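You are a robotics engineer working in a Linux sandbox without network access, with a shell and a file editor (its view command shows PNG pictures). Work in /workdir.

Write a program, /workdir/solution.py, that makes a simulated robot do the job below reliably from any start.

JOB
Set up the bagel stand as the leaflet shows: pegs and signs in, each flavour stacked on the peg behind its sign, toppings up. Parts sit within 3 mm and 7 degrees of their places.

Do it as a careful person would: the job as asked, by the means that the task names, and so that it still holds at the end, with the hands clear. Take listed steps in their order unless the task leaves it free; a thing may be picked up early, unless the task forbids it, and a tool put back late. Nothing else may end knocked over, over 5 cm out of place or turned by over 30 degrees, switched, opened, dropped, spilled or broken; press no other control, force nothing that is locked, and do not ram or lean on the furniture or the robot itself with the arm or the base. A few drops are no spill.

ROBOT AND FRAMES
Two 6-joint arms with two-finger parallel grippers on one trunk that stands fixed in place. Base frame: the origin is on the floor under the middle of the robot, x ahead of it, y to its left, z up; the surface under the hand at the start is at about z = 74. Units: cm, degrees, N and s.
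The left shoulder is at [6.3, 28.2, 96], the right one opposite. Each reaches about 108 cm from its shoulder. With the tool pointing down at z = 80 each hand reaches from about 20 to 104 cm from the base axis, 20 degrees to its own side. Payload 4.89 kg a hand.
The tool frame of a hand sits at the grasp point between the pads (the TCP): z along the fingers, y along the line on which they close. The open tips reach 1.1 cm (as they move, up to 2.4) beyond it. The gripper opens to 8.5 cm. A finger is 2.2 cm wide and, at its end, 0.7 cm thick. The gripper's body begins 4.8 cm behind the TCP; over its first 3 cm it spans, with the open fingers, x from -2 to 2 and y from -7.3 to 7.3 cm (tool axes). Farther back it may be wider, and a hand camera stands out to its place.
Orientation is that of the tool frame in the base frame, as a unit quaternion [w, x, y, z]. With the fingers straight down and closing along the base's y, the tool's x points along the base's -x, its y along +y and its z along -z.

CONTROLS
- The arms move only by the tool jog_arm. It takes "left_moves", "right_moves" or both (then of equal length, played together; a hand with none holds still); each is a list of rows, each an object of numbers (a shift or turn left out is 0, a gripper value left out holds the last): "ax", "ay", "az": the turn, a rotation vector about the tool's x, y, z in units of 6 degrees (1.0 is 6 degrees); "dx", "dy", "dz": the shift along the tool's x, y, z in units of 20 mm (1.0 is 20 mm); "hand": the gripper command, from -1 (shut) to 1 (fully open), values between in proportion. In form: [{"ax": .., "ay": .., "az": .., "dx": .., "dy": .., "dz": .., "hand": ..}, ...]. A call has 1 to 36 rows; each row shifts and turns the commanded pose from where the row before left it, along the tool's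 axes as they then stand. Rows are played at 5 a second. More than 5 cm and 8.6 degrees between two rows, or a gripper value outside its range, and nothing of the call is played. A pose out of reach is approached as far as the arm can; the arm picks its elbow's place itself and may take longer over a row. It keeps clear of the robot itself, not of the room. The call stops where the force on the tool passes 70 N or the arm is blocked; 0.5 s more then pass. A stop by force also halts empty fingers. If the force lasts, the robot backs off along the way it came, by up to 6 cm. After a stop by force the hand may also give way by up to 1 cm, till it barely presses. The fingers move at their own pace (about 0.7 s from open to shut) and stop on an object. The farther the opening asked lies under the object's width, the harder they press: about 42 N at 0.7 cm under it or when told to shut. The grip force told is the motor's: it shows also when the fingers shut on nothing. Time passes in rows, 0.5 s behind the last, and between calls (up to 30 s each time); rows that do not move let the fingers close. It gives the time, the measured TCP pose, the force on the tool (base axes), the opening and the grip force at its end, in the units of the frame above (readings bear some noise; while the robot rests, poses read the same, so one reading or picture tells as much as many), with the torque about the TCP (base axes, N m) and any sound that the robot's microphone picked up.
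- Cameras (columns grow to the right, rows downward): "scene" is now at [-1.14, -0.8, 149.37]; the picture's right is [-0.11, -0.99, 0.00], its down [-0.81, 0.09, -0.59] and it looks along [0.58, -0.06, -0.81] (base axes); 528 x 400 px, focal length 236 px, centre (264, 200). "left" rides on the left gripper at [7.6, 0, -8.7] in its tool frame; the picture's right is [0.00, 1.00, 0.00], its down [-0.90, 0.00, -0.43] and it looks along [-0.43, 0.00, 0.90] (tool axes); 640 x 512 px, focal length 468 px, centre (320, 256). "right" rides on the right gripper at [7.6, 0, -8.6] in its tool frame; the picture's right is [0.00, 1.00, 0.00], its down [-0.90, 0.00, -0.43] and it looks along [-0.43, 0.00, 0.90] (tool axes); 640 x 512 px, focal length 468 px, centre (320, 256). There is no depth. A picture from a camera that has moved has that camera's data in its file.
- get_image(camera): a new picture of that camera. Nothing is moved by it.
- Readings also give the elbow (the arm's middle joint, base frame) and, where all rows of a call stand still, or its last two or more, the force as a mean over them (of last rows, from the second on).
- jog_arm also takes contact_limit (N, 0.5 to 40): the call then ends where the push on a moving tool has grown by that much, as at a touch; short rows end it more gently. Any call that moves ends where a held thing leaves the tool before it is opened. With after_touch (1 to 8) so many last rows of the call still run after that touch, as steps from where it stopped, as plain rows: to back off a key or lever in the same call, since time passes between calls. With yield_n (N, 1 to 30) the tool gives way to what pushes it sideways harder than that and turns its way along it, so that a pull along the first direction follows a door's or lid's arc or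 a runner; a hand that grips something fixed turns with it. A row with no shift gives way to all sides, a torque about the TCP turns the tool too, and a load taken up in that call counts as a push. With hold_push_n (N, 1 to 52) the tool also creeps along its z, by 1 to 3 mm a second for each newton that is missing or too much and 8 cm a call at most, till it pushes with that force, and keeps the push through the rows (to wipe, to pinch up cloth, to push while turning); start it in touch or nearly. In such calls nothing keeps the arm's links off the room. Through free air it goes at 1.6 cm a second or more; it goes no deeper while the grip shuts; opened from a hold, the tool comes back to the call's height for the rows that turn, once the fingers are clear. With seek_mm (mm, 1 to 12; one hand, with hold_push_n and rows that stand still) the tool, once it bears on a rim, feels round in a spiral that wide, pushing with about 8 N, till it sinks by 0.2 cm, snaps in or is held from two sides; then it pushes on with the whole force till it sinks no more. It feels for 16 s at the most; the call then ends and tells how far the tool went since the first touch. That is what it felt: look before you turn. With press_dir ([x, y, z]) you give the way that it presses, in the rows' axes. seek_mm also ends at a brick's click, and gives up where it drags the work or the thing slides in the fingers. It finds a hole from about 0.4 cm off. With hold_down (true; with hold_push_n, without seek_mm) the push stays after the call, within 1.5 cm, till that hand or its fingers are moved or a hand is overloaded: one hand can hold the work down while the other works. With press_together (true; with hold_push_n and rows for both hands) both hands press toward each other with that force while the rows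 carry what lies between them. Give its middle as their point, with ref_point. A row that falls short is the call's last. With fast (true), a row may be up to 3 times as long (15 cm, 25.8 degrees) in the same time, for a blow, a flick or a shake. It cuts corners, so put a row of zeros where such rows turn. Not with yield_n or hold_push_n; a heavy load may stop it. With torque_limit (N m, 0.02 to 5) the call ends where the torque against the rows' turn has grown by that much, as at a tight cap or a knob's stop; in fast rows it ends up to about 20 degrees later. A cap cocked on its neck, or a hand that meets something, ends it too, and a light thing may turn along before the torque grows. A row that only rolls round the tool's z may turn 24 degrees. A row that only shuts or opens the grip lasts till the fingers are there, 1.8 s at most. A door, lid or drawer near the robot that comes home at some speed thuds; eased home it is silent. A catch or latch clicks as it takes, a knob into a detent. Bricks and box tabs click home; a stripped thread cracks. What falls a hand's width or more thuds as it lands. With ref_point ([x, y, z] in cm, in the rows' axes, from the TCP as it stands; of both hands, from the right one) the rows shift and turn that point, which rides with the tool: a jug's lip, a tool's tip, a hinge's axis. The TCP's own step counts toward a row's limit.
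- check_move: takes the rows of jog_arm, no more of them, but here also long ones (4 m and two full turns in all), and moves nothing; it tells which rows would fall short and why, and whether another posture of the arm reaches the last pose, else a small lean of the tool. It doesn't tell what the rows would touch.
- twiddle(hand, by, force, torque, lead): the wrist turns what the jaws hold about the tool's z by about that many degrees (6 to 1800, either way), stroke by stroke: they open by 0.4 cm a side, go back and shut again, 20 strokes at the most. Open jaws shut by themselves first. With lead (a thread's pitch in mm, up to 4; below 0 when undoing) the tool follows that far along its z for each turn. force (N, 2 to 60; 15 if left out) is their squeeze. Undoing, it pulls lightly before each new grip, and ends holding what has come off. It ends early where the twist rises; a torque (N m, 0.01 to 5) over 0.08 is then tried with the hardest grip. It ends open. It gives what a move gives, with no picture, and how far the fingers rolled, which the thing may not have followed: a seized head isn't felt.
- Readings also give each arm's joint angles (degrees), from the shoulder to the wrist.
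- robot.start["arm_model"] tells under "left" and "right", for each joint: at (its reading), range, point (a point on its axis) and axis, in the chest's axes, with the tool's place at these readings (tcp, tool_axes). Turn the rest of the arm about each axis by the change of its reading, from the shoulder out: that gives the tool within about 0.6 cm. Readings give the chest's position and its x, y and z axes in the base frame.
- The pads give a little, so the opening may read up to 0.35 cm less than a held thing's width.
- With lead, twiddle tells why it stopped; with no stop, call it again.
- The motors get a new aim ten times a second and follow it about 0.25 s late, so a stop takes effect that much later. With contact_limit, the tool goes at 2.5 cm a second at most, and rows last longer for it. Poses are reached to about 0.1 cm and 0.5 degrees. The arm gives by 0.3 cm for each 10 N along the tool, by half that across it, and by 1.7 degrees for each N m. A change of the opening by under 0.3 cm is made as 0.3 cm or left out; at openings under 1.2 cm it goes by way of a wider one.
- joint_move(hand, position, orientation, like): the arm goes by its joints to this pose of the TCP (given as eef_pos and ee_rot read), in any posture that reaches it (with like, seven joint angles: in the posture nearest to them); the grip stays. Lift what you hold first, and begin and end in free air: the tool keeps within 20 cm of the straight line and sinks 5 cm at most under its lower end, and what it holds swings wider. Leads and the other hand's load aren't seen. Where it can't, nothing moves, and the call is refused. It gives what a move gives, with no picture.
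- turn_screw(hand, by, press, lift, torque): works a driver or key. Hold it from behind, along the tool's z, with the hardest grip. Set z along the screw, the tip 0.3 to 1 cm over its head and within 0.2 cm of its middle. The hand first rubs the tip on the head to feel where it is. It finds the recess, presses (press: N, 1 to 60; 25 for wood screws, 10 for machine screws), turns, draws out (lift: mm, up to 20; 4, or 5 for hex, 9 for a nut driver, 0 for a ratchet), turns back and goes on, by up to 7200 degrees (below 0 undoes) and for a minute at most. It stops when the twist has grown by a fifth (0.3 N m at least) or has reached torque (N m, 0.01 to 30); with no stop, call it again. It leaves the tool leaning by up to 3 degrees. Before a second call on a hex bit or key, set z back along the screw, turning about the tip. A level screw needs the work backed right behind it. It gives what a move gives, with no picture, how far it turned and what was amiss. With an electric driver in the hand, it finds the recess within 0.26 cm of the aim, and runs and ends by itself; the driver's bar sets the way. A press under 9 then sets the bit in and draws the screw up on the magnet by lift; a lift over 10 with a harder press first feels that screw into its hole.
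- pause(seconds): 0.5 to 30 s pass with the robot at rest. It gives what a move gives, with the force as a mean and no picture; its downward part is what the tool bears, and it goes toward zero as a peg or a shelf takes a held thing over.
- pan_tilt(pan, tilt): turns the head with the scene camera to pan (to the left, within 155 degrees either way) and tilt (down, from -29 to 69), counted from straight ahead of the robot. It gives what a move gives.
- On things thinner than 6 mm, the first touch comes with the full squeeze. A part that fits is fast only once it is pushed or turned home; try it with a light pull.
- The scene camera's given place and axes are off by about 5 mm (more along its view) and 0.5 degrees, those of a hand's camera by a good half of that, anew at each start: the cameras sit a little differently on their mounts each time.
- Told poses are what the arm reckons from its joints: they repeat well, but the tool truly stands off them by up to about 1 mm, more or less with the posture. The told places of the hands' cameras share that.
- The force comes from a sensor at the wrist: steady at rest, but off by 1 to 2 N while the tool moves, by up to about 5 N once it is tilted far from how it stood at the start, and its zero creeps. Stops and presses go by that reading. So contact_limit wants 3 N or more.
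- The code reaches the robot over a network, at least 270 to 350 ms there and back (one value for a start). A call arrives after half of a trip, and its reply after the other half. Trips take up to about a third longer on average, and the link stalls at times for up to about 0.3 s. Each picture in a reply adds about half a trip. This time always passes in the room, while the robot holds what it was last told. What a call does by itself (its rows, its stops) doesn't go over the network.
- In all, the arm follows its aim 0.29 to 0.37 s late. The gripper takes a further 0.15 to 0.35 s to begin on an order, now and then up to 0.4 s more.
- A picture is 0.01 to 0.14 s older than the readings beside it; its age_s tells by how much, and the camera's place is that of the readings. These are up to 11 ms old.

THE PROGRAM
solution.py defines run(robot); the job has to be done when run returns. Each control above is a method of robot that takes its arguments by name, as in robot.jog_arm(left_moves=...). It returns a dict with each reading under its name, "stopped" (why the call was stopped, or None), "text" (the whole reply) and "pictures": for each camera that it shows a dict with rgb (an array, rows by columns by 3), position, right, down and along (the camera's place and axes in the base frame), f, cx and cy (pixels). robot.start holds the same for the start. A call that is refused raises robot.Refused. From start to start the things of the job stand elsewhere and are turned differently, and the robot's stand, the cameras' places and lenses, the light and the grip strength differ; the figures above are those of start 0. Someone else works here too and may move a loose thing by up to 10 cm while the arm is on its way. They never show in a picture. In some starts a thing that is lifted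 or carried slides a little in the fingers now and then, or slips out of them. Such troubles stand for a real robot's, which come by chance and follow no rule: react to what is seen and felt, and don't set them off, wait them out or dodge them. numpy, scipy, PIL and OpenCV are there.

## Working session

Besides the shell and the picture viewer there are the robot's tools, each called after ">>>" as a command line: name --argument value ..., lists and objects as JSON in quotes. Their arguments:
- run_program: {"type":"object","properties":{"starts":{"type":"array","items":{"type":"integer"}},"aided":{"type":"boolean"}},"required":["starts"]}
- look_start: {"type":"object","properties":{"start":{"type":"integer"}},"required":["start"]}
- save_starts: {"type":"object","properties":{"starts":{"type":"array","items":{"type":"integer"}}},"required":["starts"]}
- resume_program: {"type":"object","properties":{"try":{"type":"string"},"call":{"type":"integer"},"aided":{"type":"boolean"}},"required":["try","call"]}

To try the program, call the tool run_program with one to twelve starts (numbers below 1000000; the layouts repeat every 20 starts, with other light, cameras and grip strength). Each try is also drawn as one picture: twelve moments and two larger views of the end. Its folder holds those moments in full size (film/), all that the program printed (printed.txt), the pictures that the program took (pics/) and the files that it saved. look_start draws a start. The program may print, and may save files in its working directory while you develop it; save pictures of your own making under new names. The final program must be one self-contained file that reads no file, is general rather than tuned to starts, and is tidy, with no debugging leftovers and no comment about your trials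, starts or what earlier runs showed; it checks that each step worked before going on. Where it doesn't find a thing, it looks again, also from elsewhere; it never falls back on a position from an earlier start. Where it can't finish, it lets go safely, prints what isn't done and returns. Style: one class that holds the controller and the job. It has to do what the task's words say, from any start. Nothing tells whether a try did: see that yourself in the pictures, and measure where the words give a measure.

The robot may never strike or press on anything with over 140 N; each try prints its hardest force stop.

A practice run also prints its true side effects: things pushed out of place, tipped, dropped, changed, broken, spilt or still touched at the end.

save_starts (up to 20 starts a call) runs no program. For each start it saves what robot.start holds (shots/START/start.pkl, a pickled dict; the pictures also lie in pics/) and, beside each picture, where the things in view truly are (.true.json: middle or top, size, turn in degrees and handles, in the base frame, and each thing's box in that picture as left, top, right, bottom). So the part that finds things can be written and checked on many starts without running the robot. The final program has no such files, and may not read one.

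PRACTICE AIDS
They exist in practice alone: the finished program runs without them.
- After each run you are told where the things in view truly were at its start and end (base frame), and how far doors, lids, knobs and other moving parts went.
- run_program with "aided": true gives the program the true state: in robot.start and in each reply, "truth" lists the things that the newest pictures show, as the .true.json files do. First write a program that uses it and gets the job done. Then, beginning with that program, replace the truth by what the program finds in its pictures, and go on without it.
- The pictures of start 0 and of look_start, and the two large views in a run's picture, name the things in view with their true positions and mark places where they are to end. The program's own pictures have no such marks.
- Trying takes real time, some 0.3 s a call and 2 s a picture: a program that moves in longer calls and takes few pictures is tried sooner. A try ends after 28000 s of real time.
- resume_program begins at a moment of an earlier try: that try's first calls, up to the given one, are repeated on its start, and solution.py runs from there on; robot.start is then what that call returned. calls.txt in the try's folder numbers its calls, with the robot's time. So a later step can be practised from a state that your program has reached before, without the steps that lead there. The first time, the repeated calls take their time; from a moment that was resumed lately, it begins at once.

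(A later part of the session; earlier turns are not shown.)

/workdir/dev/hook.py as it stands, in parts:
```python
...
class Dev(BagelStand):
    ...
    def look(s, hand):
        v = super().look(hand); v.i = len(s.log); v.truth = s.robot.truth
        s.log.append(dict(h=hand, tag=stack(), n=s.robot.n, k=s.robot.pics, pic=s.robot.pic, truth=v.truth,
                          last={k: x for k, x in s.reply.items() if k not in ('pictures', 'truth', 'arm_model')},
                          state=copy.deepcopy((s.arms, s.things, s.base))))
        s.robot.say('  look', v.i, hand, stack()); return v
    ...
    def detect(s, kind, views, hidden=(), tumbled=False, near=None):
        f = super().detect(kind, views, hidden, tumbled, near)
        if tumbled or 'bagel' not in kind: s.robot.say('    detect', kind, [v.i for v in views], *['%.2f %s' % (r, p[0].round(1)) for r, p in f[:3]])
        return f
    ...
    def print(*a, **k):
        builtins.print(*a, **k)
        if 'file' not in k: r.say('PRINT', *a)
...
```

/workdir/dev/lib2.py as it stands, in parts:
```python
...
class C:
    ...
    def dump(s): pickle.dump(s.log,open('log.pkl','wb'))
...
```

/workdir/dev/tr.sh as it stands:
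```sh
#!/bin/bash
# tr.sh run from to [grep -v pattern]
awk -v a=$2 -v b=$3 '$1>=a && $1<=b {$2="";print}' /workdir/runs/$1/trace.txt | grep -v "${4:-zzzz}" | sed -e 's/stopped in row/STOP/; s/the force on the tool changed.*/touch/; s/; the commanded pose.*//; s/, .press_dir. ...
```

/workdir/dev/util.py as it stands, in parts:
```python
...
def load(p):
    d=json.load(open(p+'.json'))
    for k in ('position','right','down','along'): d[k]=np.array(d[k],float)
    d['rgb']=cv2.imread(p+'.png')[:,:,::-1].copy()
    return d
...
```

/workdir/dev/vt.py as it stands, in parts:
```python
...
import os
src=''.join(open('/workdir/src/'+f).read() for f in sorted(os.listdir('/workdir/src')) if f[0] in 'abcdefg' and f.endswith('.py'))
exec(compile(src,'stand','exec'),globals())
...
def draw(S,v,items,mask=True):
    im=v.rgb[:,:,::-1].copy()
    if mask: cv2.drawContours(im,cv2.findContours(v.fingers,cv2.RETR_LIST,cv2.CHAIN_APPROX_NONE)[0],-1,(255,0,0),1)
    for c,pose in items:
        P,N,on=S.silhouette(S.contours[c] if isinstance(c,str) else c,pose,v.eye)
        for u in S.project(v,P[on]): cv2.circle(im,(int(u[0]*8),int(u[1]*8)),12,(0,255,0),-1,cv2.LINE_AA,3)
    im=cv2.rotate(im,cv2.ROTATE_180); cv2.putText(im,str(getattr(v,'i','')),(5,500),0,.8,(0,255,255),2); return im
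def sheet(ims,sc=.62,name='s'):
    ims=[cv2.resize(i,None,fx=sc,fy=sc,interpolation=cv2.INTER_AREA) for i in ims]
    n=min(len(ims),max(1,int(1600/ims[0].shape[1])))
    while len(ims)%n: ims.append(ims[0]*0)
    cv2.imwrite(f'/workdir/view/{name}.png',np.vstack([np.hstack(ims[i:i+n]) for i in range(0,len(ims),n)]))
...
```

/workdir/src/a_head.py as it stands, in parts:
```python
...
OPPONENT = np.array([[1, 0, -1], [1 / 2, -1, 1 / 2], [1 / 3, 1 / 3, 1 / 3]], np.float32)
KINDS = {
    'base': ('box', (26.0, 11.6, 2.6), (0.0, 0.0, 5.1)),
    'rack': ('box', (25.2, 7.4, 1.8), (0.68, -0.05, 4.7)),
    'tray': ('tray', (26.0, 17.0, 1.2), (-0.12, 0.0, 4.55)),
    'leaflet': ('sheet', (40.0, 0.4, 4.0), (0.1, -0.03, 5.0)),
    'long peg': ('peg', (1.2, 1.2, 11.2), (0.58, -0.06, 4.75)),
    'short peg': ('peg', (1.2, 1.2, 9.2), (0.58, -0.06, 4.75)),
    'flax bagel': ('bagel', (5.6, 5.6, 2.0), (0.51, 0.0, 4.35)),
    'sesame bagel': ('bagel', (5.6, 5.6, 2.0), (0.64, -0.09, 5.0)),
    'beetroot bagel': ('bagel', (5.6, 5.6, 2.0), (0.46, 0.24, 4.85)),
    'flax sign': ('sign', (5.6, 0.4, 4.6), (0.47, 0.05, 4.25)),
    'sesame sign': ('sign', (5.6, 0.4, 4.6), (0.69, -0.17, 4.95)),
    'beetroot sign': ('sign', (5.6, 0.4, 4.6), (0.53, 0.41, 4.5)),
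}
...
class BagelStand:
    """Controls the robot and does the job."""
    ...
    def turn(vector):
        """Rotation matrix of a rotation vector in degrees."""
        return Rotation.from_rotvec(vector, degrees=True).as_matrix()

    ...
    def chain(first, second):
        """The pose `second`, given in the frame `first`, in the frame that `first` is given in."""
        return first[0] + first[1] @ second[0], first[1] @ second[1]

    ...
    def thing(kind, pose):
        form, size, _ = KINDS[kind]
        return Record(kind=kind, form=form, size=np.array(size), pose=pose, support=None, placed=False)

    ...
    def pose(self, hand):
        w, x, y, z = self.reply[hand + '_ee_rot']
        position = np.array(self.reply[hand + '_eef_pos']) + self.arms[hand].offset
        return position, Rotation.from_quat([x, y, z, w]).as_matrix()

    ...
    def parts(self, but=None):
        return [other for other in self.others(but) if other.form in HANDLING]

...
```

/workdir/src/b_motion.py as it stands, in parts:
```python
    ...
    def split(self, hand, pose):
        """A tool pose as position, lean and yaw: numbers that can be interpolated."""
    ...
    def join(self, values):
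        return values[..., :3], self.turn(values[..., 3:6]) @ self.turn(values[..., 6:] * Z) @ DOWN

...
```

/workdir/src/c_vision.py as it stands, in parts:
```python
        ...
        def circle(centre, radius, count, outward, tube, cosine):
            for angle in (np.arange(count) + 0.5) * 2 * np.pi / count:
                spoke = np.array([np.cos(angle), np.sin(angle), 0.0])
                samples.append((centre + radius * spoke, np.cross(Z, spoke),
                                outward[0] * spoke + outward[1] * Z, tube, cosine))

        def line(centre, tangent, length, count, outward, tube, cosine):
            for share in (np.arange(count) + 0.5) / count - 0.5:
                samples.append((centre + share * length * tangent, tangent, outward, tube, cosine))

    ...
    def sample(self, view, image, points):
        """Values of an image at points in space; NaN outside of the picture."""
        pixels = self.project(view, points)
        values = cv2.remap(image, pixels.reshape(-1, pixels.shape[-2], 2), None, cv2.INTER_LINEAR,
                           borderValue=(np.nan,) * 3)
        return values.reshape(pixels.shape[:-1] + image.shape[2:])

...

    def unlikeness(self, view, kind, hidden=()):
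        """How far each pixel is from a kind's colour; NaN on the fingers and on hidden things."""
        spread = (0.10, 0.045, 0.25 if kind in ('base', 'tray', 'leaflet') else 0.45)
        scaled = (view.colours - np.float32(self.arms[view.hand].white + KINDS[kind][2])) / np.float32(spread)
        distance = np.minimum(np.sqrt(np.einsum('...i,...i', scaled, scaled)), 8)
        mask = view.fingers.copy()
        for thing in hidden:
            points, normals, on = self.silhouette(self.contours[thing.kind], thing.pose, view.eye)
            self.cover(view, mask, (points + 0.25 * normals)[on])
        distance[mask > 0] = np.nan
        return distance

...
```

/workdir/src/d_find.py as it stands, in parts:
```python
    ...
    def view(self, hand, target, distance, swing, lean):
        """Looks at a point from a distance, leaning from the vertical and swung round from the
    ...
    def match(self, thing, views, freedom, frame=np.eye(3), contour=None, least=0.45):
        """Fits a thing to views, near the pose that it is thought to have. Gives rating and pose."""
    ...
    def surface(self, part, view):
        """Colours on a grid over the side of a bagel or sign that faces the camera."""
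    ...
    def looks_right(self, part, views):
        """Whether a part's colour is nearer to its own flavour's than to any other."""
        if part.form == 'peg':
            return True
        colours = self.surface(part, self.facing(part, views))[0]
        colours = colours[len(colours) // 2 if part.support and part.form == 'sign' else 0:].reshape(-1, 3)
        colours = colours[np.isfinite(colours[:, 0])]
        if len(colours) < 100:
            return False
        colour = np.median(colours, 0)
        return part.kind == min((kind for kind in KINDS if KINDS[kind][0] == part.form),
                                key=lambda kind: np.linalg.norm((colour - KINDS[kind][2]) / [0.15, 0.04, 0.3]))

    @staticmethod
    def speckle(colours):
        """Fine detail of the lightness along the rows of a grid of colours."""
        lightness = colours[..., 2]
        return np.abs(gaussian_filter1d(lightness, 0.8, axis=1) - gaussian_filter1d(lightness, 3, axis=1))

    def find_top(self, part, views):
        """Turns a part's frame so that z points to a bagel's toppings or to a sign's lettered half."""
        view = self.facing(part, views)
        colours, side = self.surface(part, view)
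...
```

```bash
cd /workdir; grep -h ' w 5\.[56]' runs/01[46]_*/trace.txt | grep ' jog . 5 ' | awk '{for(i=1;i<=NF;i++) if($i=="w" && $(i+2)>4.5) printf "%s/%s ",$(i+1),$(i+2)}'; echo; dev/tr.sh 016_start13 33 33 | cut -c1-110; dev/tr.sh 016_start10 33 33 | grep -v bagel| cut -c1-110; grep 'check_hold\|seated' runs/016_start13/trace.txt | awk '{$2="";print}' | cut -c1-130 | head -42
```

```text
5.61/20.1 5.61/20.1 5.61/20.1 5.6/17.8 5.6/17.8 5.6/18.1 5.6/21.1 5.6/20.1 5.6/16.6 5.6/17.9 5.6/16.9 5.6/17.4 5.59/6.1 5.59/20.4 5.59/5.0 
33  look 14 left view<note_rack<survey
33  arm left [ 0.09 -0. 0.05] [ 0.23 -0.21 -0.12] [ 0. -0.06 -0.1 ] [ 0. -0.02 0. ]
33  arm right [-0. -0. -0.09] [ 0.01 -0.05 0.19] [0.19 0.05 0.1 ] [-0.04 -0.02 0. ]
33  thing base [43.73 3.56 75.3 ] 7.8 err [0.13 0.06 0. ] tilt 0
33  thing rack [66.36 2.08 74.9 ] -82.7
33  thing tray [54.36 27.18 74.6 ] -2.9
33  thing tray [ 65.75 -28.66 74.6 ] -154.1
33  thing leaflet [83.47 10.54 90. ] -95.3
33  thing beetroot bagel [54.17 23.11 75.4 ] 23.0 err [ 0.07 0.01 -0. ] tilt 0
33  thing sesame bagel [ 63.5 -33.74 75.4 ] -130.9 err [ 0. 0.06 -0. ] tilt 0
33  thing sesame bagel [ 64.01 -24.69 75.4 ] 115.7 err [ 0.01 0.11 -0. ] tilt 0
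33  thing beetroot bagel [ 56.15 -28.49 75.4 ] -107.1 err [-0.05 0.11 -0. ] tilt 0
33  thing flax bagel [ 72.03 -20.83 75.4 ] 42.2 err [ 0.23 0.07 -0. ] tilt 0
33  thing beetroot bagel [ 71.53 -30. 75.4 ] 92.8 err [15.33 -1.4 -0. ] tilt 0
33  thing sesame sign [63.07 11.11 76.9 ] -82.5 err [0.17 0.11 0. ] tilt 0
33  thing beetroot sign [64.03 2.02 76.9 ] -82.9 err [ 0.03 0.02 -0. ] tilt 0
33  thing flax sign [65.13 -6.96 76.9 ] -82.8 err [ 0.03 -0.06 -0. ] tilt 0
33  thing short peg [67.4 11.6 79.2] -82.7 err [0.2 0.1 0. ] tilt 0
33  thing short peg [68.45 2.57 79.2 ] -82.7 err [ 0.15 -0.03 -0. ] tilt 0
33  thing long peg [69.52 -6.4 80.2 ] -82.7 err [0.12 0. 0. ] tilt 0
33  PRINT survey found 17
33  ATTEMPT short peg [-8.8 2. 4.3]
33  look 14 left view<note_rack<survey
33  arm left [-0.01 0.04 0.06] [-0.02 0.2 0.03] [0.07 0.34 0.08] [-0.12 -0.02 0. ]
33  arm right [0. 0. 0.01] [ 0.15 -0.27 0.1 ] [-0.01 0.11 -0.07] [ 0.01 -0. 0. ]
33  thing base [48.65 -6.03 75.3 ] 170.4 err [-0.05 0.07 0. ] tilt 0
33  thing rack [71.81 3.83 74.9 ] -98.0
33  thing tray [ 56.86 -29.88 74.6 ] -0.3
33  thing tray [49.89 24.3 74.6 ] -6.9
33  thing leaflet [91.15 -3.98 90. ] -100.1
33  thing sesame sign [71. 13.41 76.9 ] -97.6 err [0.1 0.11 0. ] tilt 0
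33  thing beetroot sign [69.56 4.4 76.9 ] -98.2 err [-0.04 -0. -0. ] tilt 0
33  thing flax sign [68.24 -4.53 76.9 ] -98.0 err [-0.06 -0.03 -0. ] tilt 0
33  thing short peg [75.32 12.69 79.2 ] -98.0 err [0.02 0.09 0. ] tilt 0
33  thing short peg [74.04 3.76 79.2 ] -98.0 err [0.14 0.06 0. ] tilt 0
33  thing long peg [72.65 -5.16 80.2 ] -98.0 err [ 0.05 0.04 -0. ] tilt 0
33  PRINT survey found 19
33  ATTEMPT short peg [-8.8 2. 4.3]
44  match short peg check_hold 1.00 moved [0.02 0.01 0.14] [ 0.1 -0.1 -0. ] err [0.05 0.07 0.15] tilt 0
50  match short peg seated 0.91 moved [-0.01 0.02 -0.03] [ 0.1 -0.2 0. ] err [ 0.05 0.02 -0.03] tilt 0
61  match long peg check_hold 1.00 moved [0.04 0.05 0.05] [-0. -0. -0.] err [0.13 0.03 0.01] tilt 0
66  match long peg seated 0.96 moved [ 0. 0.03 -0.04] [-0. -0.2 0. ] err [ 0.08 -0.01 -0.04] tilt 0
77  match short peg check_hold 0.92 moved [0.02 0.04 0.04] [ 0.1 -0.1 0. ] err [0.1 0.02 0.1 ] tilt 0
82  match short peg seated 0.97 moved [0.02 0.03 0.01] [-0. 0.1 -0. ] err [0.11 0. 0.01] tilt 0
97  match flax bagel check_hold 0.79 moved [-0. 0.05 0.06] [-0.1 0.4 -0. ] err [0.09 0.03 0.05] tilt 0
103  match flax bagel seated 0.80 moved [ 0.01 -0.01 -0.04] [ 0. -0. 0.] err [ 0.05 0.09 -0.04] tilt 0
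130  match flax bagel check_hold 0.88 moved [ 0.05 0. -0.03] [0.5 0.6 0. ] err [ 0.18 -0.05 0.02] tilt 0
136  match flax bagel seated 0.78 moved [-0.04 0.03 -0.12] [ 0. 0. -0.] err [ 0.11 -0.06 -0.12] tilt 0
160  match flax bagel check_hold 0.92 moved [ 0.04 0.02 -0.02] [-0. 0. -0.] err [ 0.17 -0.05 -0.04] tilt 0
166  match flax bagel seated 0.86 moved [ 0.02 0.05 -0.07] [-0. 0. 0.] err [ 0.17 0.06 -0.07] tilt 0
194  match sesame bagel check_hold 0.66 moved [ 0.02 0.02 -0.04] [ 0. 0.3 -0. ] err [ 0.09 0.08 -0.04] tilt 0
199  match sesame bagel seated 0.71 moved [-0.07 0.14 -0.01] [0. 0. 0.] err [ 0.09 0.04 -0.01] tilt 0
212  match sesame bagel check_hold 0.65 moved [-0.02 0.03 0.01] [ 0. 0.4 -0. ] err [0.09 0.07 0.07] tilt 0
218  match sesame bagel seated 0.56 moved [-0.06 0.02 -0.08] [0. 0. 0.] err [ 0.04 -0.28 -0.08] tilt 0
230  match sesame bagel check_hold 0.75 moved [ 0.03 -0.05 0.03] [0.5 0.3 0. ] err [ 0.1 -0.07 0.03] tilt 0
236  match sesame bagel seated 0.70 moved [-0.01 0.03 -0.08] [-0. 0.1 0. ] err [ 0.09 0.03 -0.08] tilt 0
249  match sesame bagel check_hold 0.77 moved [ 0.06 0.04 -0.08] [-0. -0.1 -0. ] err [ 0.16 -0. -0.06] tilt 0
255  match sesame bagel seated 0.81 moved [-0.02 0.04 -0.08] [ 0.1 -0. -0. ] err [ 0.12 -0.02 -0.08] tilt 0
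268  match beetroot bagel check_hold 1.00 moved [ 0.05 0.04 -0.09] [0.1 0.1 0. ] err [ 0.12 -0.03 -0.1 ] tilt 0
274  match beetroot bagel seated 0.78 moved [ 0.04 0.02 -0.02] [ 0.1 -0.1 0. ] err [ 0.1 -0.02 -0.02] tilt 0
288  match beetroot bagel check_hold 0.86 moved [ 0.05 0. -0.02] [0.3 0.4 0. ] err [ 0.18 -0.02 -0.05] tilt 0
293  match beetroot bagel seated 0.81 moved [ 0.01 0.03 -0.06] [ 0. -0. -0.] err [ 0.17 -0. -0.06] tilt 0
305  match beetroot bagel check_hold 0.83 moved [ 0.01 0.04 -0.02] [0.1 0.1 0. ] err [ 0.11 -0.03 6.66] tilt 0
311  match beetroot bagel seated 1.00 moved [ 0. -0.05 -0.02] [ 0.1 0. -0. ] err [ 0.16 -0.11 1.98] tilt 0
322  match flax sign check_hold 1.00 moved [-0. -0.02 -0.24] [ 4. 0.6 -0. ] err [ 0.06 0.08 -0.28] tilt 0
326  match flax sign check_hold 0.42 moved [ 0. -0. -0.] [ 0. 0.1 -0.1] err [ 0.03 0.05 -0.3 ] tilt 5
330  match flax sign seated 1.00 moved [-0.08 0.2 0.11] [-0.6 -0.1 0. ] err [0.12 0.08 0.11] tilt 5
341  match sesame sign check_hold 0.97 moved [ 0.02 0.03 -0.31] [ 3. 0.4 -0.1] err [-0.05 0.15 -0.33] tilt 0
345  match sesame sign check_hold 0.39 moved [-0. 0.04 0.49] [-0.9 -0.3 0.2] err [-0.04 0.25 -0.09] tilt 6
349  match sesame sign seated 1.00 moved [-0.1 0.18 0.16] [-0.7 -0.3 0. ] err [0.01 0.08 0.16] tilt 5
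360  match beetroot sign check_hold 1.00 moved [ 0.01 -0.02 -0.23] [ 3.2 0.4 -0. ] err [ 0.02 0.03 -0.25] tilt 0
366  match beetroot sign seated 1.00 moved [ 0.03 0. -0.1 ] [0.2 0.1 0. ] err [ 0.05 0.12 -0.1 ] tilt 0
367  match beetroot sign seated 1.00 moved [ 0.02 0. -0.1 ] [0.2 0.1 0. ] err [ 0.04 0.12 -0.1 ] tilt 0
368  match sesame sign seated 1.00 moved [-0.03 0.13 0.11] [-0.6 0. -0.3] err [0.08 0.03 0.11] tilt 5
369  match flax sign seated 0.00 moved [0. 0. 0.] [0. 0. 0.] err [ 0.19 -0.12 0. ] tilt 5
371  match flax sign seated 1.00 moved [-0.06 0.14 0.15] [-0.4 -0.1 0. ] err [0.13 0.02 0.15] tilt 5
372  match beetroot bagel seated 0.00 moved [0. 0. 0.] [0. 0. 0.] err [ 0.14 -0.14 2. ] tilt 0
374  match beetroot bagel seated 1.00 moved [-0.06 0.03 0.04] [ 0. -0.1 -0. ] err [ 0.08 -0.11 2.04] tilt 0
375  match sesame bagel seated 0.77 moved [-0. 0.05 0.08] [ 0.1 -0. -0. ] err [ 0.12 -0.11 0.08] tilt 0
376  match flax bagel seated 0.63 moved [0.02 0.06 0.06] [ 0.1 -0. -0. ] err [ 0.13 -0.02 0.06] tilt 0
```

```bash
cd /workdir/dev; cat > rp.py <<'E'
from vt import *
import glob,copy
from PIL import Image
class Run:
    def __init__(s,name):
        s.d=glob.glob(f'/workdir/runs/{name}*')[0]; s.name=name; s.log=pickle.load(open(s.d+'/log.pkl','rb'))
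        s.files=sorted((f for f in glob.glob(s.d+'/pics/*.png') if not os.path.basename(f).startswith('000_')),key=lambda f:int(os.path.basename(f).split('_')[0]))
        s.start=s.log[0]['last']; s.S=BagelStand(s)
    def get_image(s,camera): return {'pictures':{camera:s.pic}}
    def V(s,i,state=None):
        e=s.log[i]; s.pic=dict(e['pic'],rgb=np.array(Image.open(s.files[e['k']-1]).convert('RGB'))); S=s.S; S.reply=e['last']
        if state is not False: S.arms,S.things,S.base=copy.deepcopy(s.log[i if state is None else state]['state'])
        v=S.look(e['h']); v.rgb=s.pic['rgb']; v.truth=e['truth']; v.i=i; return v
    def tagged(s,tag): return [i for i,e in enumerate(s.log) if e['tag'].startswith(tag)]
def runs(*pats): return [Run(os.path.basename(d)) for p in pats for d in sorted(glob.glob(f'/workdir/runs/{p}*')) if os.path.exists(d+'/trace.txt')]
def true(v,kind,p):
    c=[t for t in v.truth or [] if t['name'].endswith(kind)]
    return min(c,key=lambda t:np.linalg.norm(p-t['centre'])) if c else None
if __name__=='__main__':
    ims=[]
    for a in sys.argv[2:]:
        r,idx=a.split(':'); R=Run(r)
        for i in map(int,idx.split(',')):
            v=R.V(i); S=R.S; it=[(t.kind,t.pose) for t in S.parts()]
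            for h,a in S.arms.items():
                if a.load: it.append((a.load.kind,S.chain(S.pose(h),a.load.hold)))
            ims.append(draw(S,v,it if os.environ.get('D','1')=='1' else []))
    sheet(ims,float(sys.argv[1]))
E
grep 'look.*insert' ../runs/016_start13/trace.txt | tail -5; python3 rp.py .8 016_start13:0,1,105,112 016_start7:84,96
```

```text
 322  632.2   look 102 right insert<attempt<fill
 326  643.0   look 103 right insert<attempt<fill
 341  671.4   look 108 right insert<attempt<fill
 345  686.5   look 109 right insert<attempt<fill
 360  712.7   look 114 right insert<attempt<fill
```

View /workdir/view/s.png

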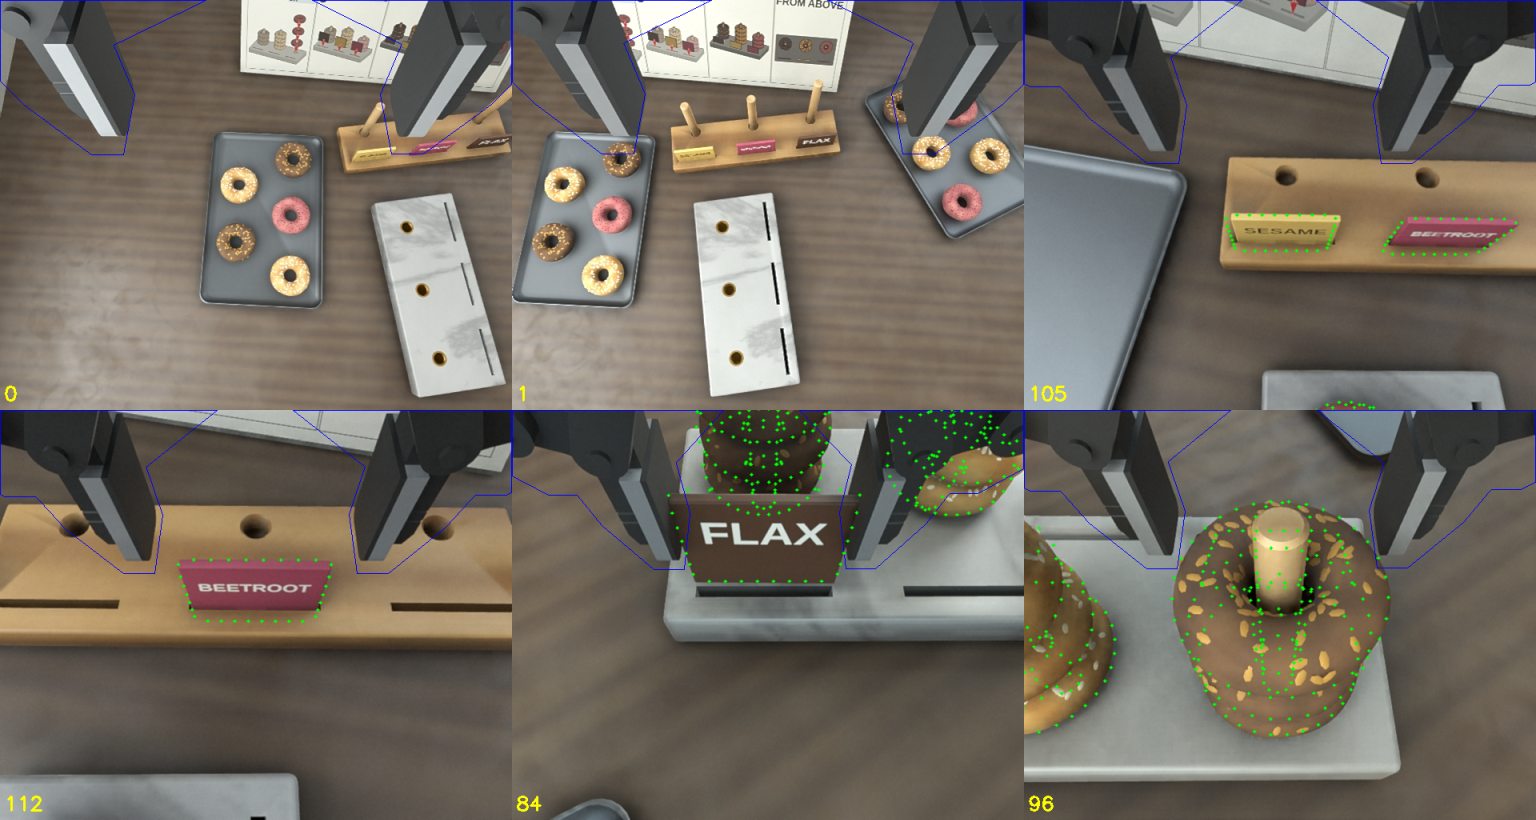

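```bash
cd /workdir/dev; cat > u1.py <<'E'
from rp import *
for R in runs('014','016'):
    S=R.S; print(R.name,{h:a.white for h,a in R.log[15]['state'][0].items()})
    for i in (0,2):
        v=R.V(i,15); S.things=[]; out=[]
        for t in v.truth:
            if 'bagel' in t['name'] and (t['centre'][1]>0)==(i==0):
                b=S.thing(t['name'],(np.array(t['centre']),np.eye(3))); r,b.pose=S.match(b,[v],(.4,.4,0,0,0,0))
                c=np.nanmedian(S.surface(b,v)[0].reshape(-1,3),0); f=[x for x,p in S.detect(b.kind,[v]) if np.linalg.norm(p[0]-b.pose[0])<1]
                out.append(f"{t['name'][:2]} {r:.2f}/{max(f+[0]):.2f} {c-KINDS[b.kind][2]}"+('' if S.looks_right(b,[v]) else 'X'))
        print('  ',v.hand[0],'; '.join(out))
E
python3 u1.py
```

```text
014_start0 {'left': array([ 0.04, -0.01,  0.  ]), 'right': array([ 0.02, -0.03,  0.  ])}
   l fl 1.00/1.00 [ 0.04 -0.03  0.24]; fl 1.00/0.98 [ 0.02 -0.03  0.26]; se 0.70/0.72 [-0.17  0.03  0.24]; se 0.73/0.79 [-0.15  0.03  0.14]; be 1.00/1.00 [ 0.   -0.    0.04]
   r fl 1.00/1.00 [ 0.04 -0.03  0.3 ]; se 0.74/0.80 [-0.15  0.03  0.25]; se 0.82/0.89 [-0.17  0.03  0.29]; be 1.00/1.00 [ 0.02 -0.01  0.21]
016_start1 {'left': array([-0.12, -0.02,  0.  ]), 'right': array([ 0.01, -0.  ,  0.  ])}
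   l fl 1.00/0.98 [-0.01 -0.03  0.57]X; fl 0.97/0.96 [-0.04 -0.03  0.67]X; se 0.44/0.41 [-0.34  0.02  0.47]; se 0.64/0.61 [-0.22  0.01  0.41]; be 0.91/0.95 [-0.07 -0.04  0.43]
   r fl 0.95/0.99 [ 0.05 -0.03  0.27]; se 0.77/0.78 [-0.15  0.04  0.19]; se 0.82/0.89 [-0.15  0.04  0.21]; be 1.00/1.00 [ 0.   -0.01  0.12]
016_start10 {'left': array([-0.12, -0.02,  0.  ]), 'right': array([ 0.01, -0.  ,  0.  ])}
   l fl 1.00/0.98 [-0.01 -0.03  0.57]X; fl 0.97/0.96 [-0.04 -0.03  0.67]X; se 0.44/0.41 [-0.34  0.02  0.47]; se 0.64/0.61 [-0.22  0.01  0.41]; be 0.91/0.95 [-0.07 -0.04  0.43]
   r fl 0.95/0.99 [ 0.05 -0.03  0.27]; se 0.77/0.78 [-0.15  0.04  0.19]; se 0.82/0.89 [-0.15  0.04  0.21]; be 1.00/1.00 [ 0.   -0.01  0.12]
016_start13 {'left': array([ 0.  , -0.02,  0.  ]), 'right': array([-0.04, -0.02,  0.  ])}
   l fl 1.00/0.99 [ 0.03 -0.03  0.45]X; fl 0.99/0.99 [ 0.01 -0.04  0.55]X; se 0.65/0.66 [-0.24  0.01  0.37]; se 0.66/0.65 [-0.2   0.02  0.34]; be 1.00/1.00 [-0.02 -0.01  0.29]
   r fl 0.98/0.99 [ 0.04 -0.03  0.38]; se 0.75/0.79 [-0.17  0.04  0.28]; se 0.81/0.86 [-0.18  0.04  0.29]; be 1.00/1.00 [-0.01 -0.01  0.24]
016_start7 {'left': array([ 0.07, -0.03,  0.  ]), 'right': array([-0.02, -0.03,  0.  ])}
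   l fl 1.00/1.00 [ 0.03 -0.03  0.33]; fl 1.00/1.00 [ 0.01 -0.03  0.35]; se 0.72/0.77 [-0.18  0.    0.29]; se 0.77/0.79 [-0.11  0.01  0.15]; be 1.00/1.00 [-0.01 -0.01  0.2 ]
   r fl 0.98/1.00 [ 0.03 -0.03  0.38]; se 0.77/0.79 [-0.14  0.03  0.27]; se 0.83/0.86 [-0.16  0.03  0.28]; be 1.00/1.00 [ 0.01 -0.01  0.18]
```

```bash
cd /workdir/dev; sed -i "s|s.d=glob.glob(f'/workdir/runs/{name}\*')\[0\]|s.d=f'/workdir/runs/{name}'|" rp.py; cat > u2.py <<'E'
from rp import *
D=[]
for R in runs('014','016'):
    S=R.S
    for i,e in enumerate(R.log[:135]):
        if not (i<15 or e['tag'].startswith(('appr','view','verify'))): continue
        v=R.V(i,max(i,15)); rgb=cv2.GaussianBlur(np.float32(v.rgb),(0,0),.8)
        S.things=[S.thing(t['name'],(np.array(t['centre']),S.turn((t['yaw'])*Z))) for t in v.truth if t['name'] in KINDS and t['tilt']<7]
        for b in S.things:
            if b.form=='peg' or b.form=='bagel' and any(abs(o.pose[0]-b.pose[0]-2*Z).max()<.7 for o in S.things if o.form=='bagel'): continue
            if b.form=='sign' and abs((v.eye-b.pose[0])@b.pose[1][:,1])<.3*np.linalg.norm(v.eye-b.pose[0]): continue
            col=v.colours; v.colours=rgb; w=S.arms[v.hand].white; S.arms[v.hand].white=np.zeros(3)
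            c=S.surface(b,v)[0]; v.colours=col; S.arms[v.hand].white=w
            c=c[len(c)//2 if b.form=='sign' else 0:].reshape(-1,3); ok=np.isfinite(c[:,0])
            if ok.mean()>.8: D.append((R.name,v.hand,i,b.kind,np.linalg.norm(v.eye-b.pose[0]),np.median(c[ok],0),w))
        if 3<=i<13:
            p=S.base.pose; spots=p[0]+np.mgrid[-11:12:2,-2.5:0.5,1.3:2].reshape(3,-1).T@p[1].T
            D.append((R.name,v.hand,i,'base',30,np.nanmedian(S.sample(v,rgb,spots),0),S.arms[v.hand].white))
pickle.dump(D,open('cols.pkl','wb'))
E
python3 u2.py; cat > u3.py <<'E'
from vt import *
D=pickle.load(open('cols.pkl','rb')); print(len(D))
COL={'flax bagel':(0,0,255),'sesame bagel':(0,180,0),'beetroot bagel':(255,0,0),'flax sign':(0,140,255),'sesame sign':(180,180,0),'beetroot sign':(255,0,255),'base':(0,0,0)}
ims=[]
for f in (lambda c:np.log(c+6),lambda c:np.log(c+6)-.35*np.log(1-(c/270)**3),lambda c:np.log(c+6)-.35*np.log(1-(c/258)**2)):
    W={}
    for r,h,i,k,d,c,w in D:
        if k=='base': W.setdefault((r,h),[]).append(f(c)@OPPONENT.T)
    W={k:np.median(x,0)*[1,1,0] for k,x in W.items()}
    im=np.full((900,530,3),255,np.uint8)
    for r,h,i,k,d,c,w in D:
        o=f(c)@OPPONENT.T-W[r,h]; x=int((o[2]-3.5)*180)
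        cv2.circle(im,(x,int(420-o[0]*330)),2,COL[k],-1); cv2.circle(im,(x,int(750-o[1]*500)),2,COL[k],-1)
    for y in (420,750): cv2.line(im,(0,y),(530,y),(200,200,200))
    for x in (4,5,6): cv2.line(im,(int((x-3.5)*180),0),(int((x-3.5)*180),900),(200,200,200))
    ims.append(im)
sheet(ims,1)
E
python3 u3.py
```

```text
1029
```

View /workdir/view/s.png

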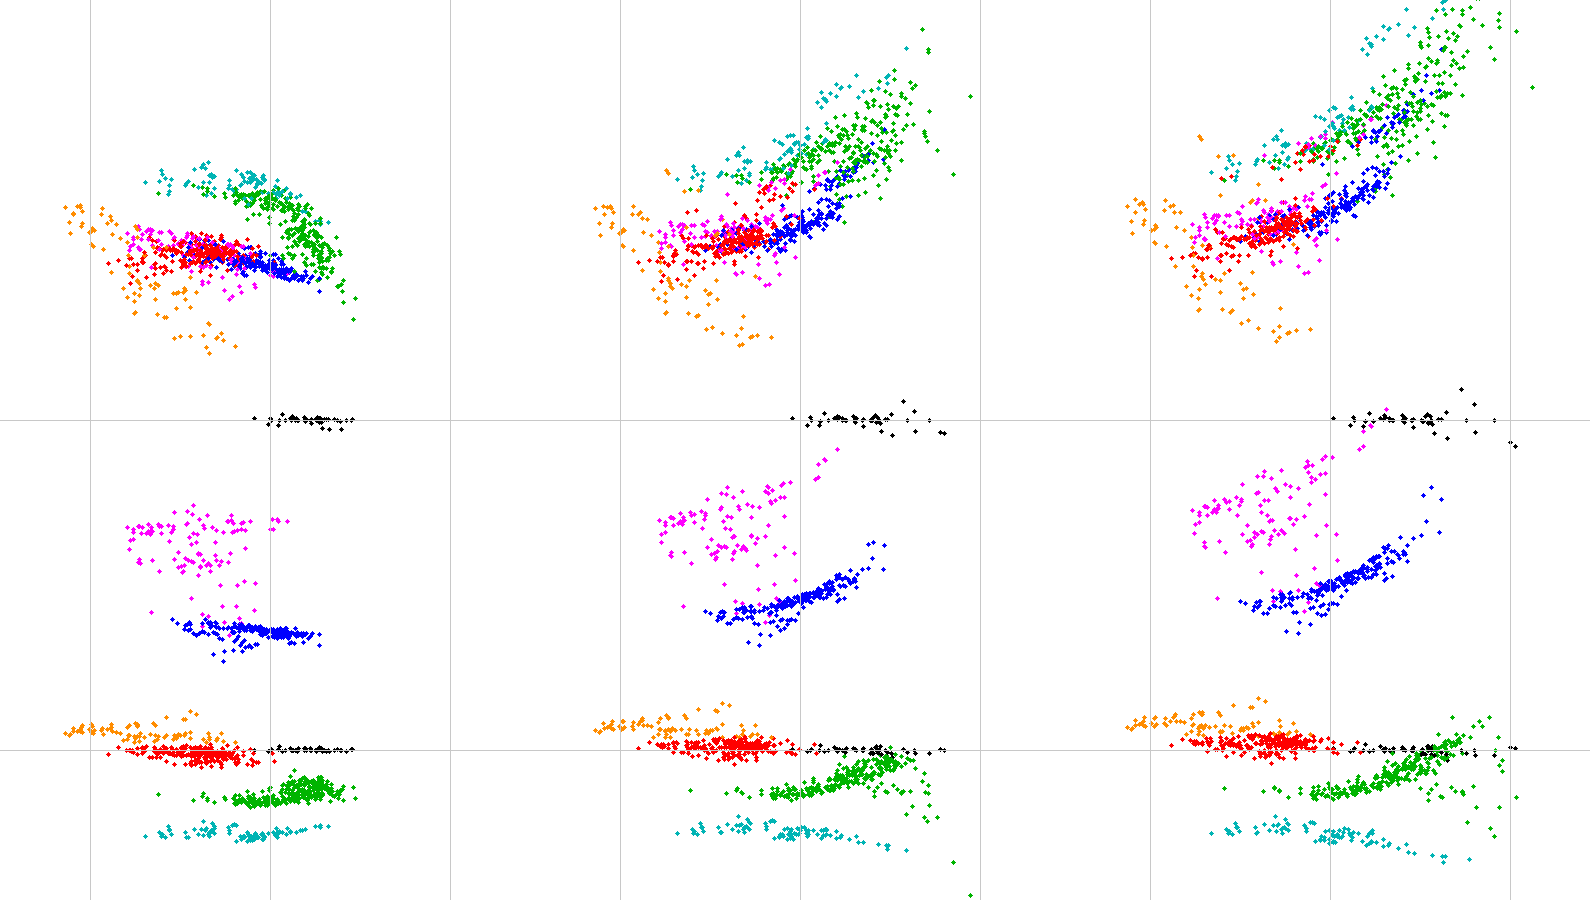

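```bash
cd /workdir/dev; cat > u4.py <<'E'
from vt import *
D=pickle.load(open('cols.pkl','rb'))
for kind in ('sesame bagel','beetroot bagel','sesame sign'):
    A=np.array([np.log(c+6)-np.linalg.pinv(OPPONENT)@w*0 for r,h,i,k,d,c,w in D if k==kind]); Wt=np.array([w for r,h,i,k,d,c,w in D if k==kind])
    wb=Wt@np.linalg.inv(OPPONENT).T
    B=A[:,2]-wb[:,2]; print(kind)
    pr=np.exp(B+KINDS[kind][2][0]+.03+wb[:,0])-6; R=np.exp(A[:,0])-6
    pg=np.exp(B+(KINDS[kind][2][0]+.03)/2-KINDS[kind][2][1]+.01+wb[:,1])-6; G=np.exp(A[:,1])-6
    for lo in range(120,420,20):
        m=(pr>lo)&(pr<lo+20)
        if m.sum()>1: print(f'{pr[m].mean():.0f}->{R[m].mean():.0f}±{R[m].std():.0f} (G {pg[m].mean():.0f}->{G[m].mean():.0f})',end='; ')
    print()
E
python3 u4.py
```

```text
sesame bagel
130->134±4 (G 104->105); 153->155±7 (G 122->123); 171->171±6 (G 136->136); 191->189±6 (G 153->153); 211->205±9 (G 169->165); 231->214±10 (G 186->177); 248->221±8 (G 200->185); 269->233±7 (G 219->199); 288->239±7 (G 235->209); 307->242±4 (G 249->215); 325->247±5 (G 266->228); 349->250±4 (G 292->245); 
beetroot bagel
130->134±7 (G 81->81); 148->148±5 (G 92->91); 170->169±6 (G 106->105); 190->186±6 (G 118->116); 209->201±5 (G 133->130); 227->215±4 (G 147->143); 249->233±5 (G 164->159); 
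sesame sign
132->134±6 (G 112->111); 149->149±9 (G 126->124); 170->169±7 (G 144->143); 189->186±4 (G 164->161); 207->200±3 (G 182->177); 229->212±2 (G 207->196); 256->227±3 (G 232->212); 266->234±6 (G 241->220); 
```

```bash
cd /workdir/dev; sed -i 's|^for f in .*|for f in (lambda c:np.log(c+6),lambda c:np.log(np.interp(c,[0,175,215,240,255],[0,175,233,298,360])+6),lambda c:np.log(np.interp(c,[0,160,200,235,255],[0,160,212,285,345])+6)):|' u3.py; python3 u3.py
```

```text
1029
```

View /workdir/view/s.png

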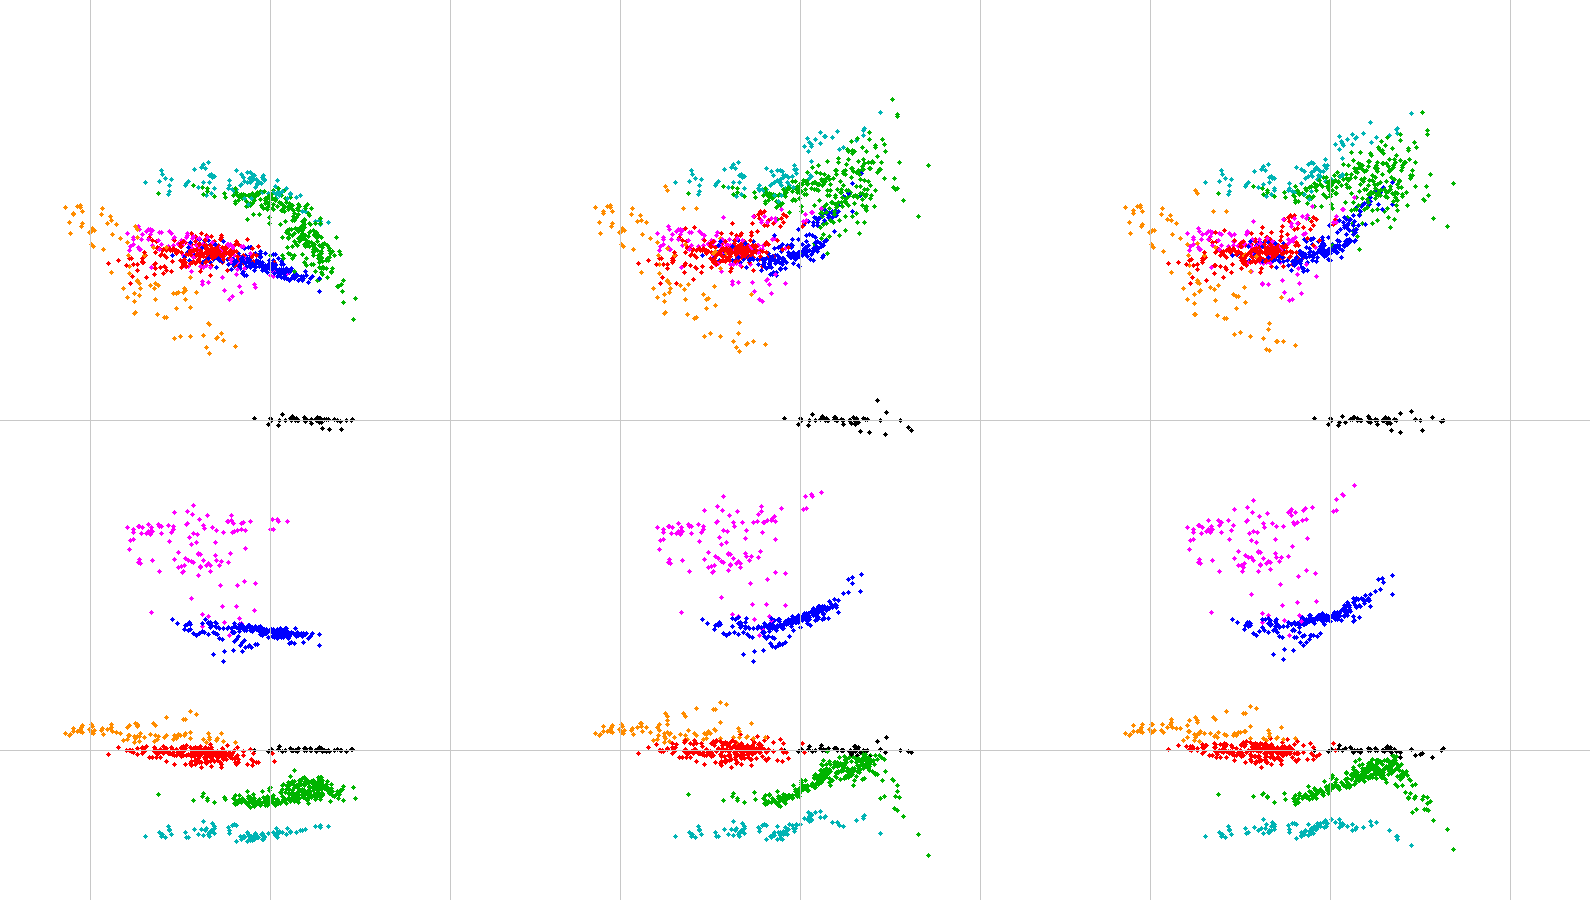

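```bash
cd /workdir; python3 - <<'E'
def rep(f,*pairs):
    p='/workdir/src/'+f; s=open(p).read()
    for a,b in zip(pairs[::2],pairs[1::2]):
        assert s.count(a)==1,(f,a,s.count(a)); s=s.replace(a,b)
    open(p,'w').write(s)
open('/workdir/dev/ed.py','w').write('''def rep(f,*pairs):
    p='/workdir/src/'+f; s=open(p).read()
    for a,b in zip(pairs[::2],pairs[1::2]):
        assert s.count(a)==1,(f,a,s.count(a)); s=s.replace(a,b)
    open(p,'w').write(s)
''')
rep('a_head.py',"(0.51, 0.0, 4.35)","(0.52, -0.005, 4.5)","(0.64, -0.09, 5.0)","(0.67, -0.1, 5.05)","(0.46, 0.24, 4.85)","(0.5, 0.25, 4.85)",
"(0.47, 0.05, 4.25)","(0.47, 0.04, 4.25)","(0.69, -0.17, 4.95)","(0.72, -0.17, 4.9)","(0.53, 0.41, 4.5)","(0.54, 0.41, 4.55)")
rep('c_vision.py',"""    def unlikeness(self, view, kind, hidden=()):""",'''    @staticmethod
    def deviation(colours, kind, spread):
        """How far colours lie from a kind's own, which pales where the picture is very bright."""
        warmth, pinkness, lightness = KINDS[kind][2]
        fade = np.float32(np.interp(colours[..., 2], [4.7, 5.15, 5.5], [1.0, 0.87, 0.5]))
        expected = warmth * fade, pinkness * np.sqrt(fade), lightness
        return np.sqrt(sum(((colours[..., axis] - expected[axis]) / spread[axis]) ** 2 for axis in range(3)))

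    def unlikeness(self, view, kind, hidden=()):''',
"""        scaled = (view.colours - np.float32(self.arms[view.hand].white + KINDS[kind][2])) / np.float32(spread)
        distance = np.minimum(np.sqrt(np.einsum('...i,...i', scaled, scaled)), 8)
""","""        distance = np.minimum(self.deviation(view.colours - np.float32(self.arms[view.hand].white), kind, spread), 8)
""")
rep('d_find.py',"key=lambda kind: np.linalg.norm((colour - KINDS[kind][2]) / [0.15, 0.04, 0.3]))","key=lambda kind: self.deviation(colour, kind, (0.15, 0.03, 0.5)))")
E
cd dev; python3 u1.py | grep -v '^0' | sed 's/\[[^]]*\]//g'; cat > u5.py <<'E'
from vt import *
D=pickle.load(open('cols.pkl','rb')); M={}
for r,h,i,k,d,c,w in D:
    if k=='base': continue
    o=np.log(c+6)@OPPONENT.T-w; dv={q:float(BagelStand.deviation(o,q,(.15,.03,.5))) for q in KINDS if KINDS[q][0]==KINDS[k][0]}; own=dv.pop(k)
    M.setdefault(k,[]).append((min(dv.values())-own,own))
for k,m in M.items(): m=np.array(m); print(k,len(m),np.sort(m[:,0])[:4],np.sort(m[:,1])[-3:])
E
python3 u5.py
```

```text
   l fl 1.00/1.00 ; fl 1.00/0.99 ; se 0.92/0.96 ; se 0.85/0.94 ; be 1.00/1.00 
   r fl 1.00/1.00 ; se 0.97/0.99 ; se 0.99/1.00 ; be 1.00/1.00 
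   l fl 1.00/1.00 ; fl 1.00/1.00 ; se 0.90/0.98 ; se 0.84/0.93 ; be 0.99/1.00 
   r fl 1.00/0.99 ; se 0.95/0.99 ; se 0.95/0.99 ; be 1.00/1.00 
   l fl 1.00/0.99 ; fl 1.00/0.97 ; se 1.00/1.00 ; se 0.99/1.00 ; be 0.99/1.00 
   r fl 0.97/0.99 ; se 0.90/0.97 ; se 0.91/0.99 ; be 1.00/1.00 
   l fl 1.00/0.99 ; fl 1.00/1.00 ; se 0.96/1.00 ; se 0.95/1.00 ; be 1.00/1.00 
   r fl 0.99/1.00 ; se 0.94/1.00 ; se 0.98/0.99 ; be 1.00/1.00 
   l fl 1.00/0.99 ; fl 1.00/1.00 ; se 0.96/0.99 ; se 0.89/0.97 ; be 0.99/1.00 
   r fl 0.99/1.00 ; se 0.97/1.00 ; se 0.98/1.00 ; be 1.00/1.00 
flax bagel 219 [1.2  1.23 1.27 1.28] [1.14 1.18 1.26]
sesame bagel 264 [-0.27  0.48  0.82  0.99] [1.42 1.53 2.  ]
beetroot bagel 210 [3.51 4.61 4.86 5.15] [1.81 1.97 2.49]
flax sign 80 [4.73 4.91 5.01 5.2 ] [2.07 2.08 2.09]
sesame sign 91 [5.43 5.46 5.68 5.8 ] [1.13 1.18 1.21]
beetroot sign 115 [0.51 0.95 1.45 2.08] [5.5  5.72 5.97]
```

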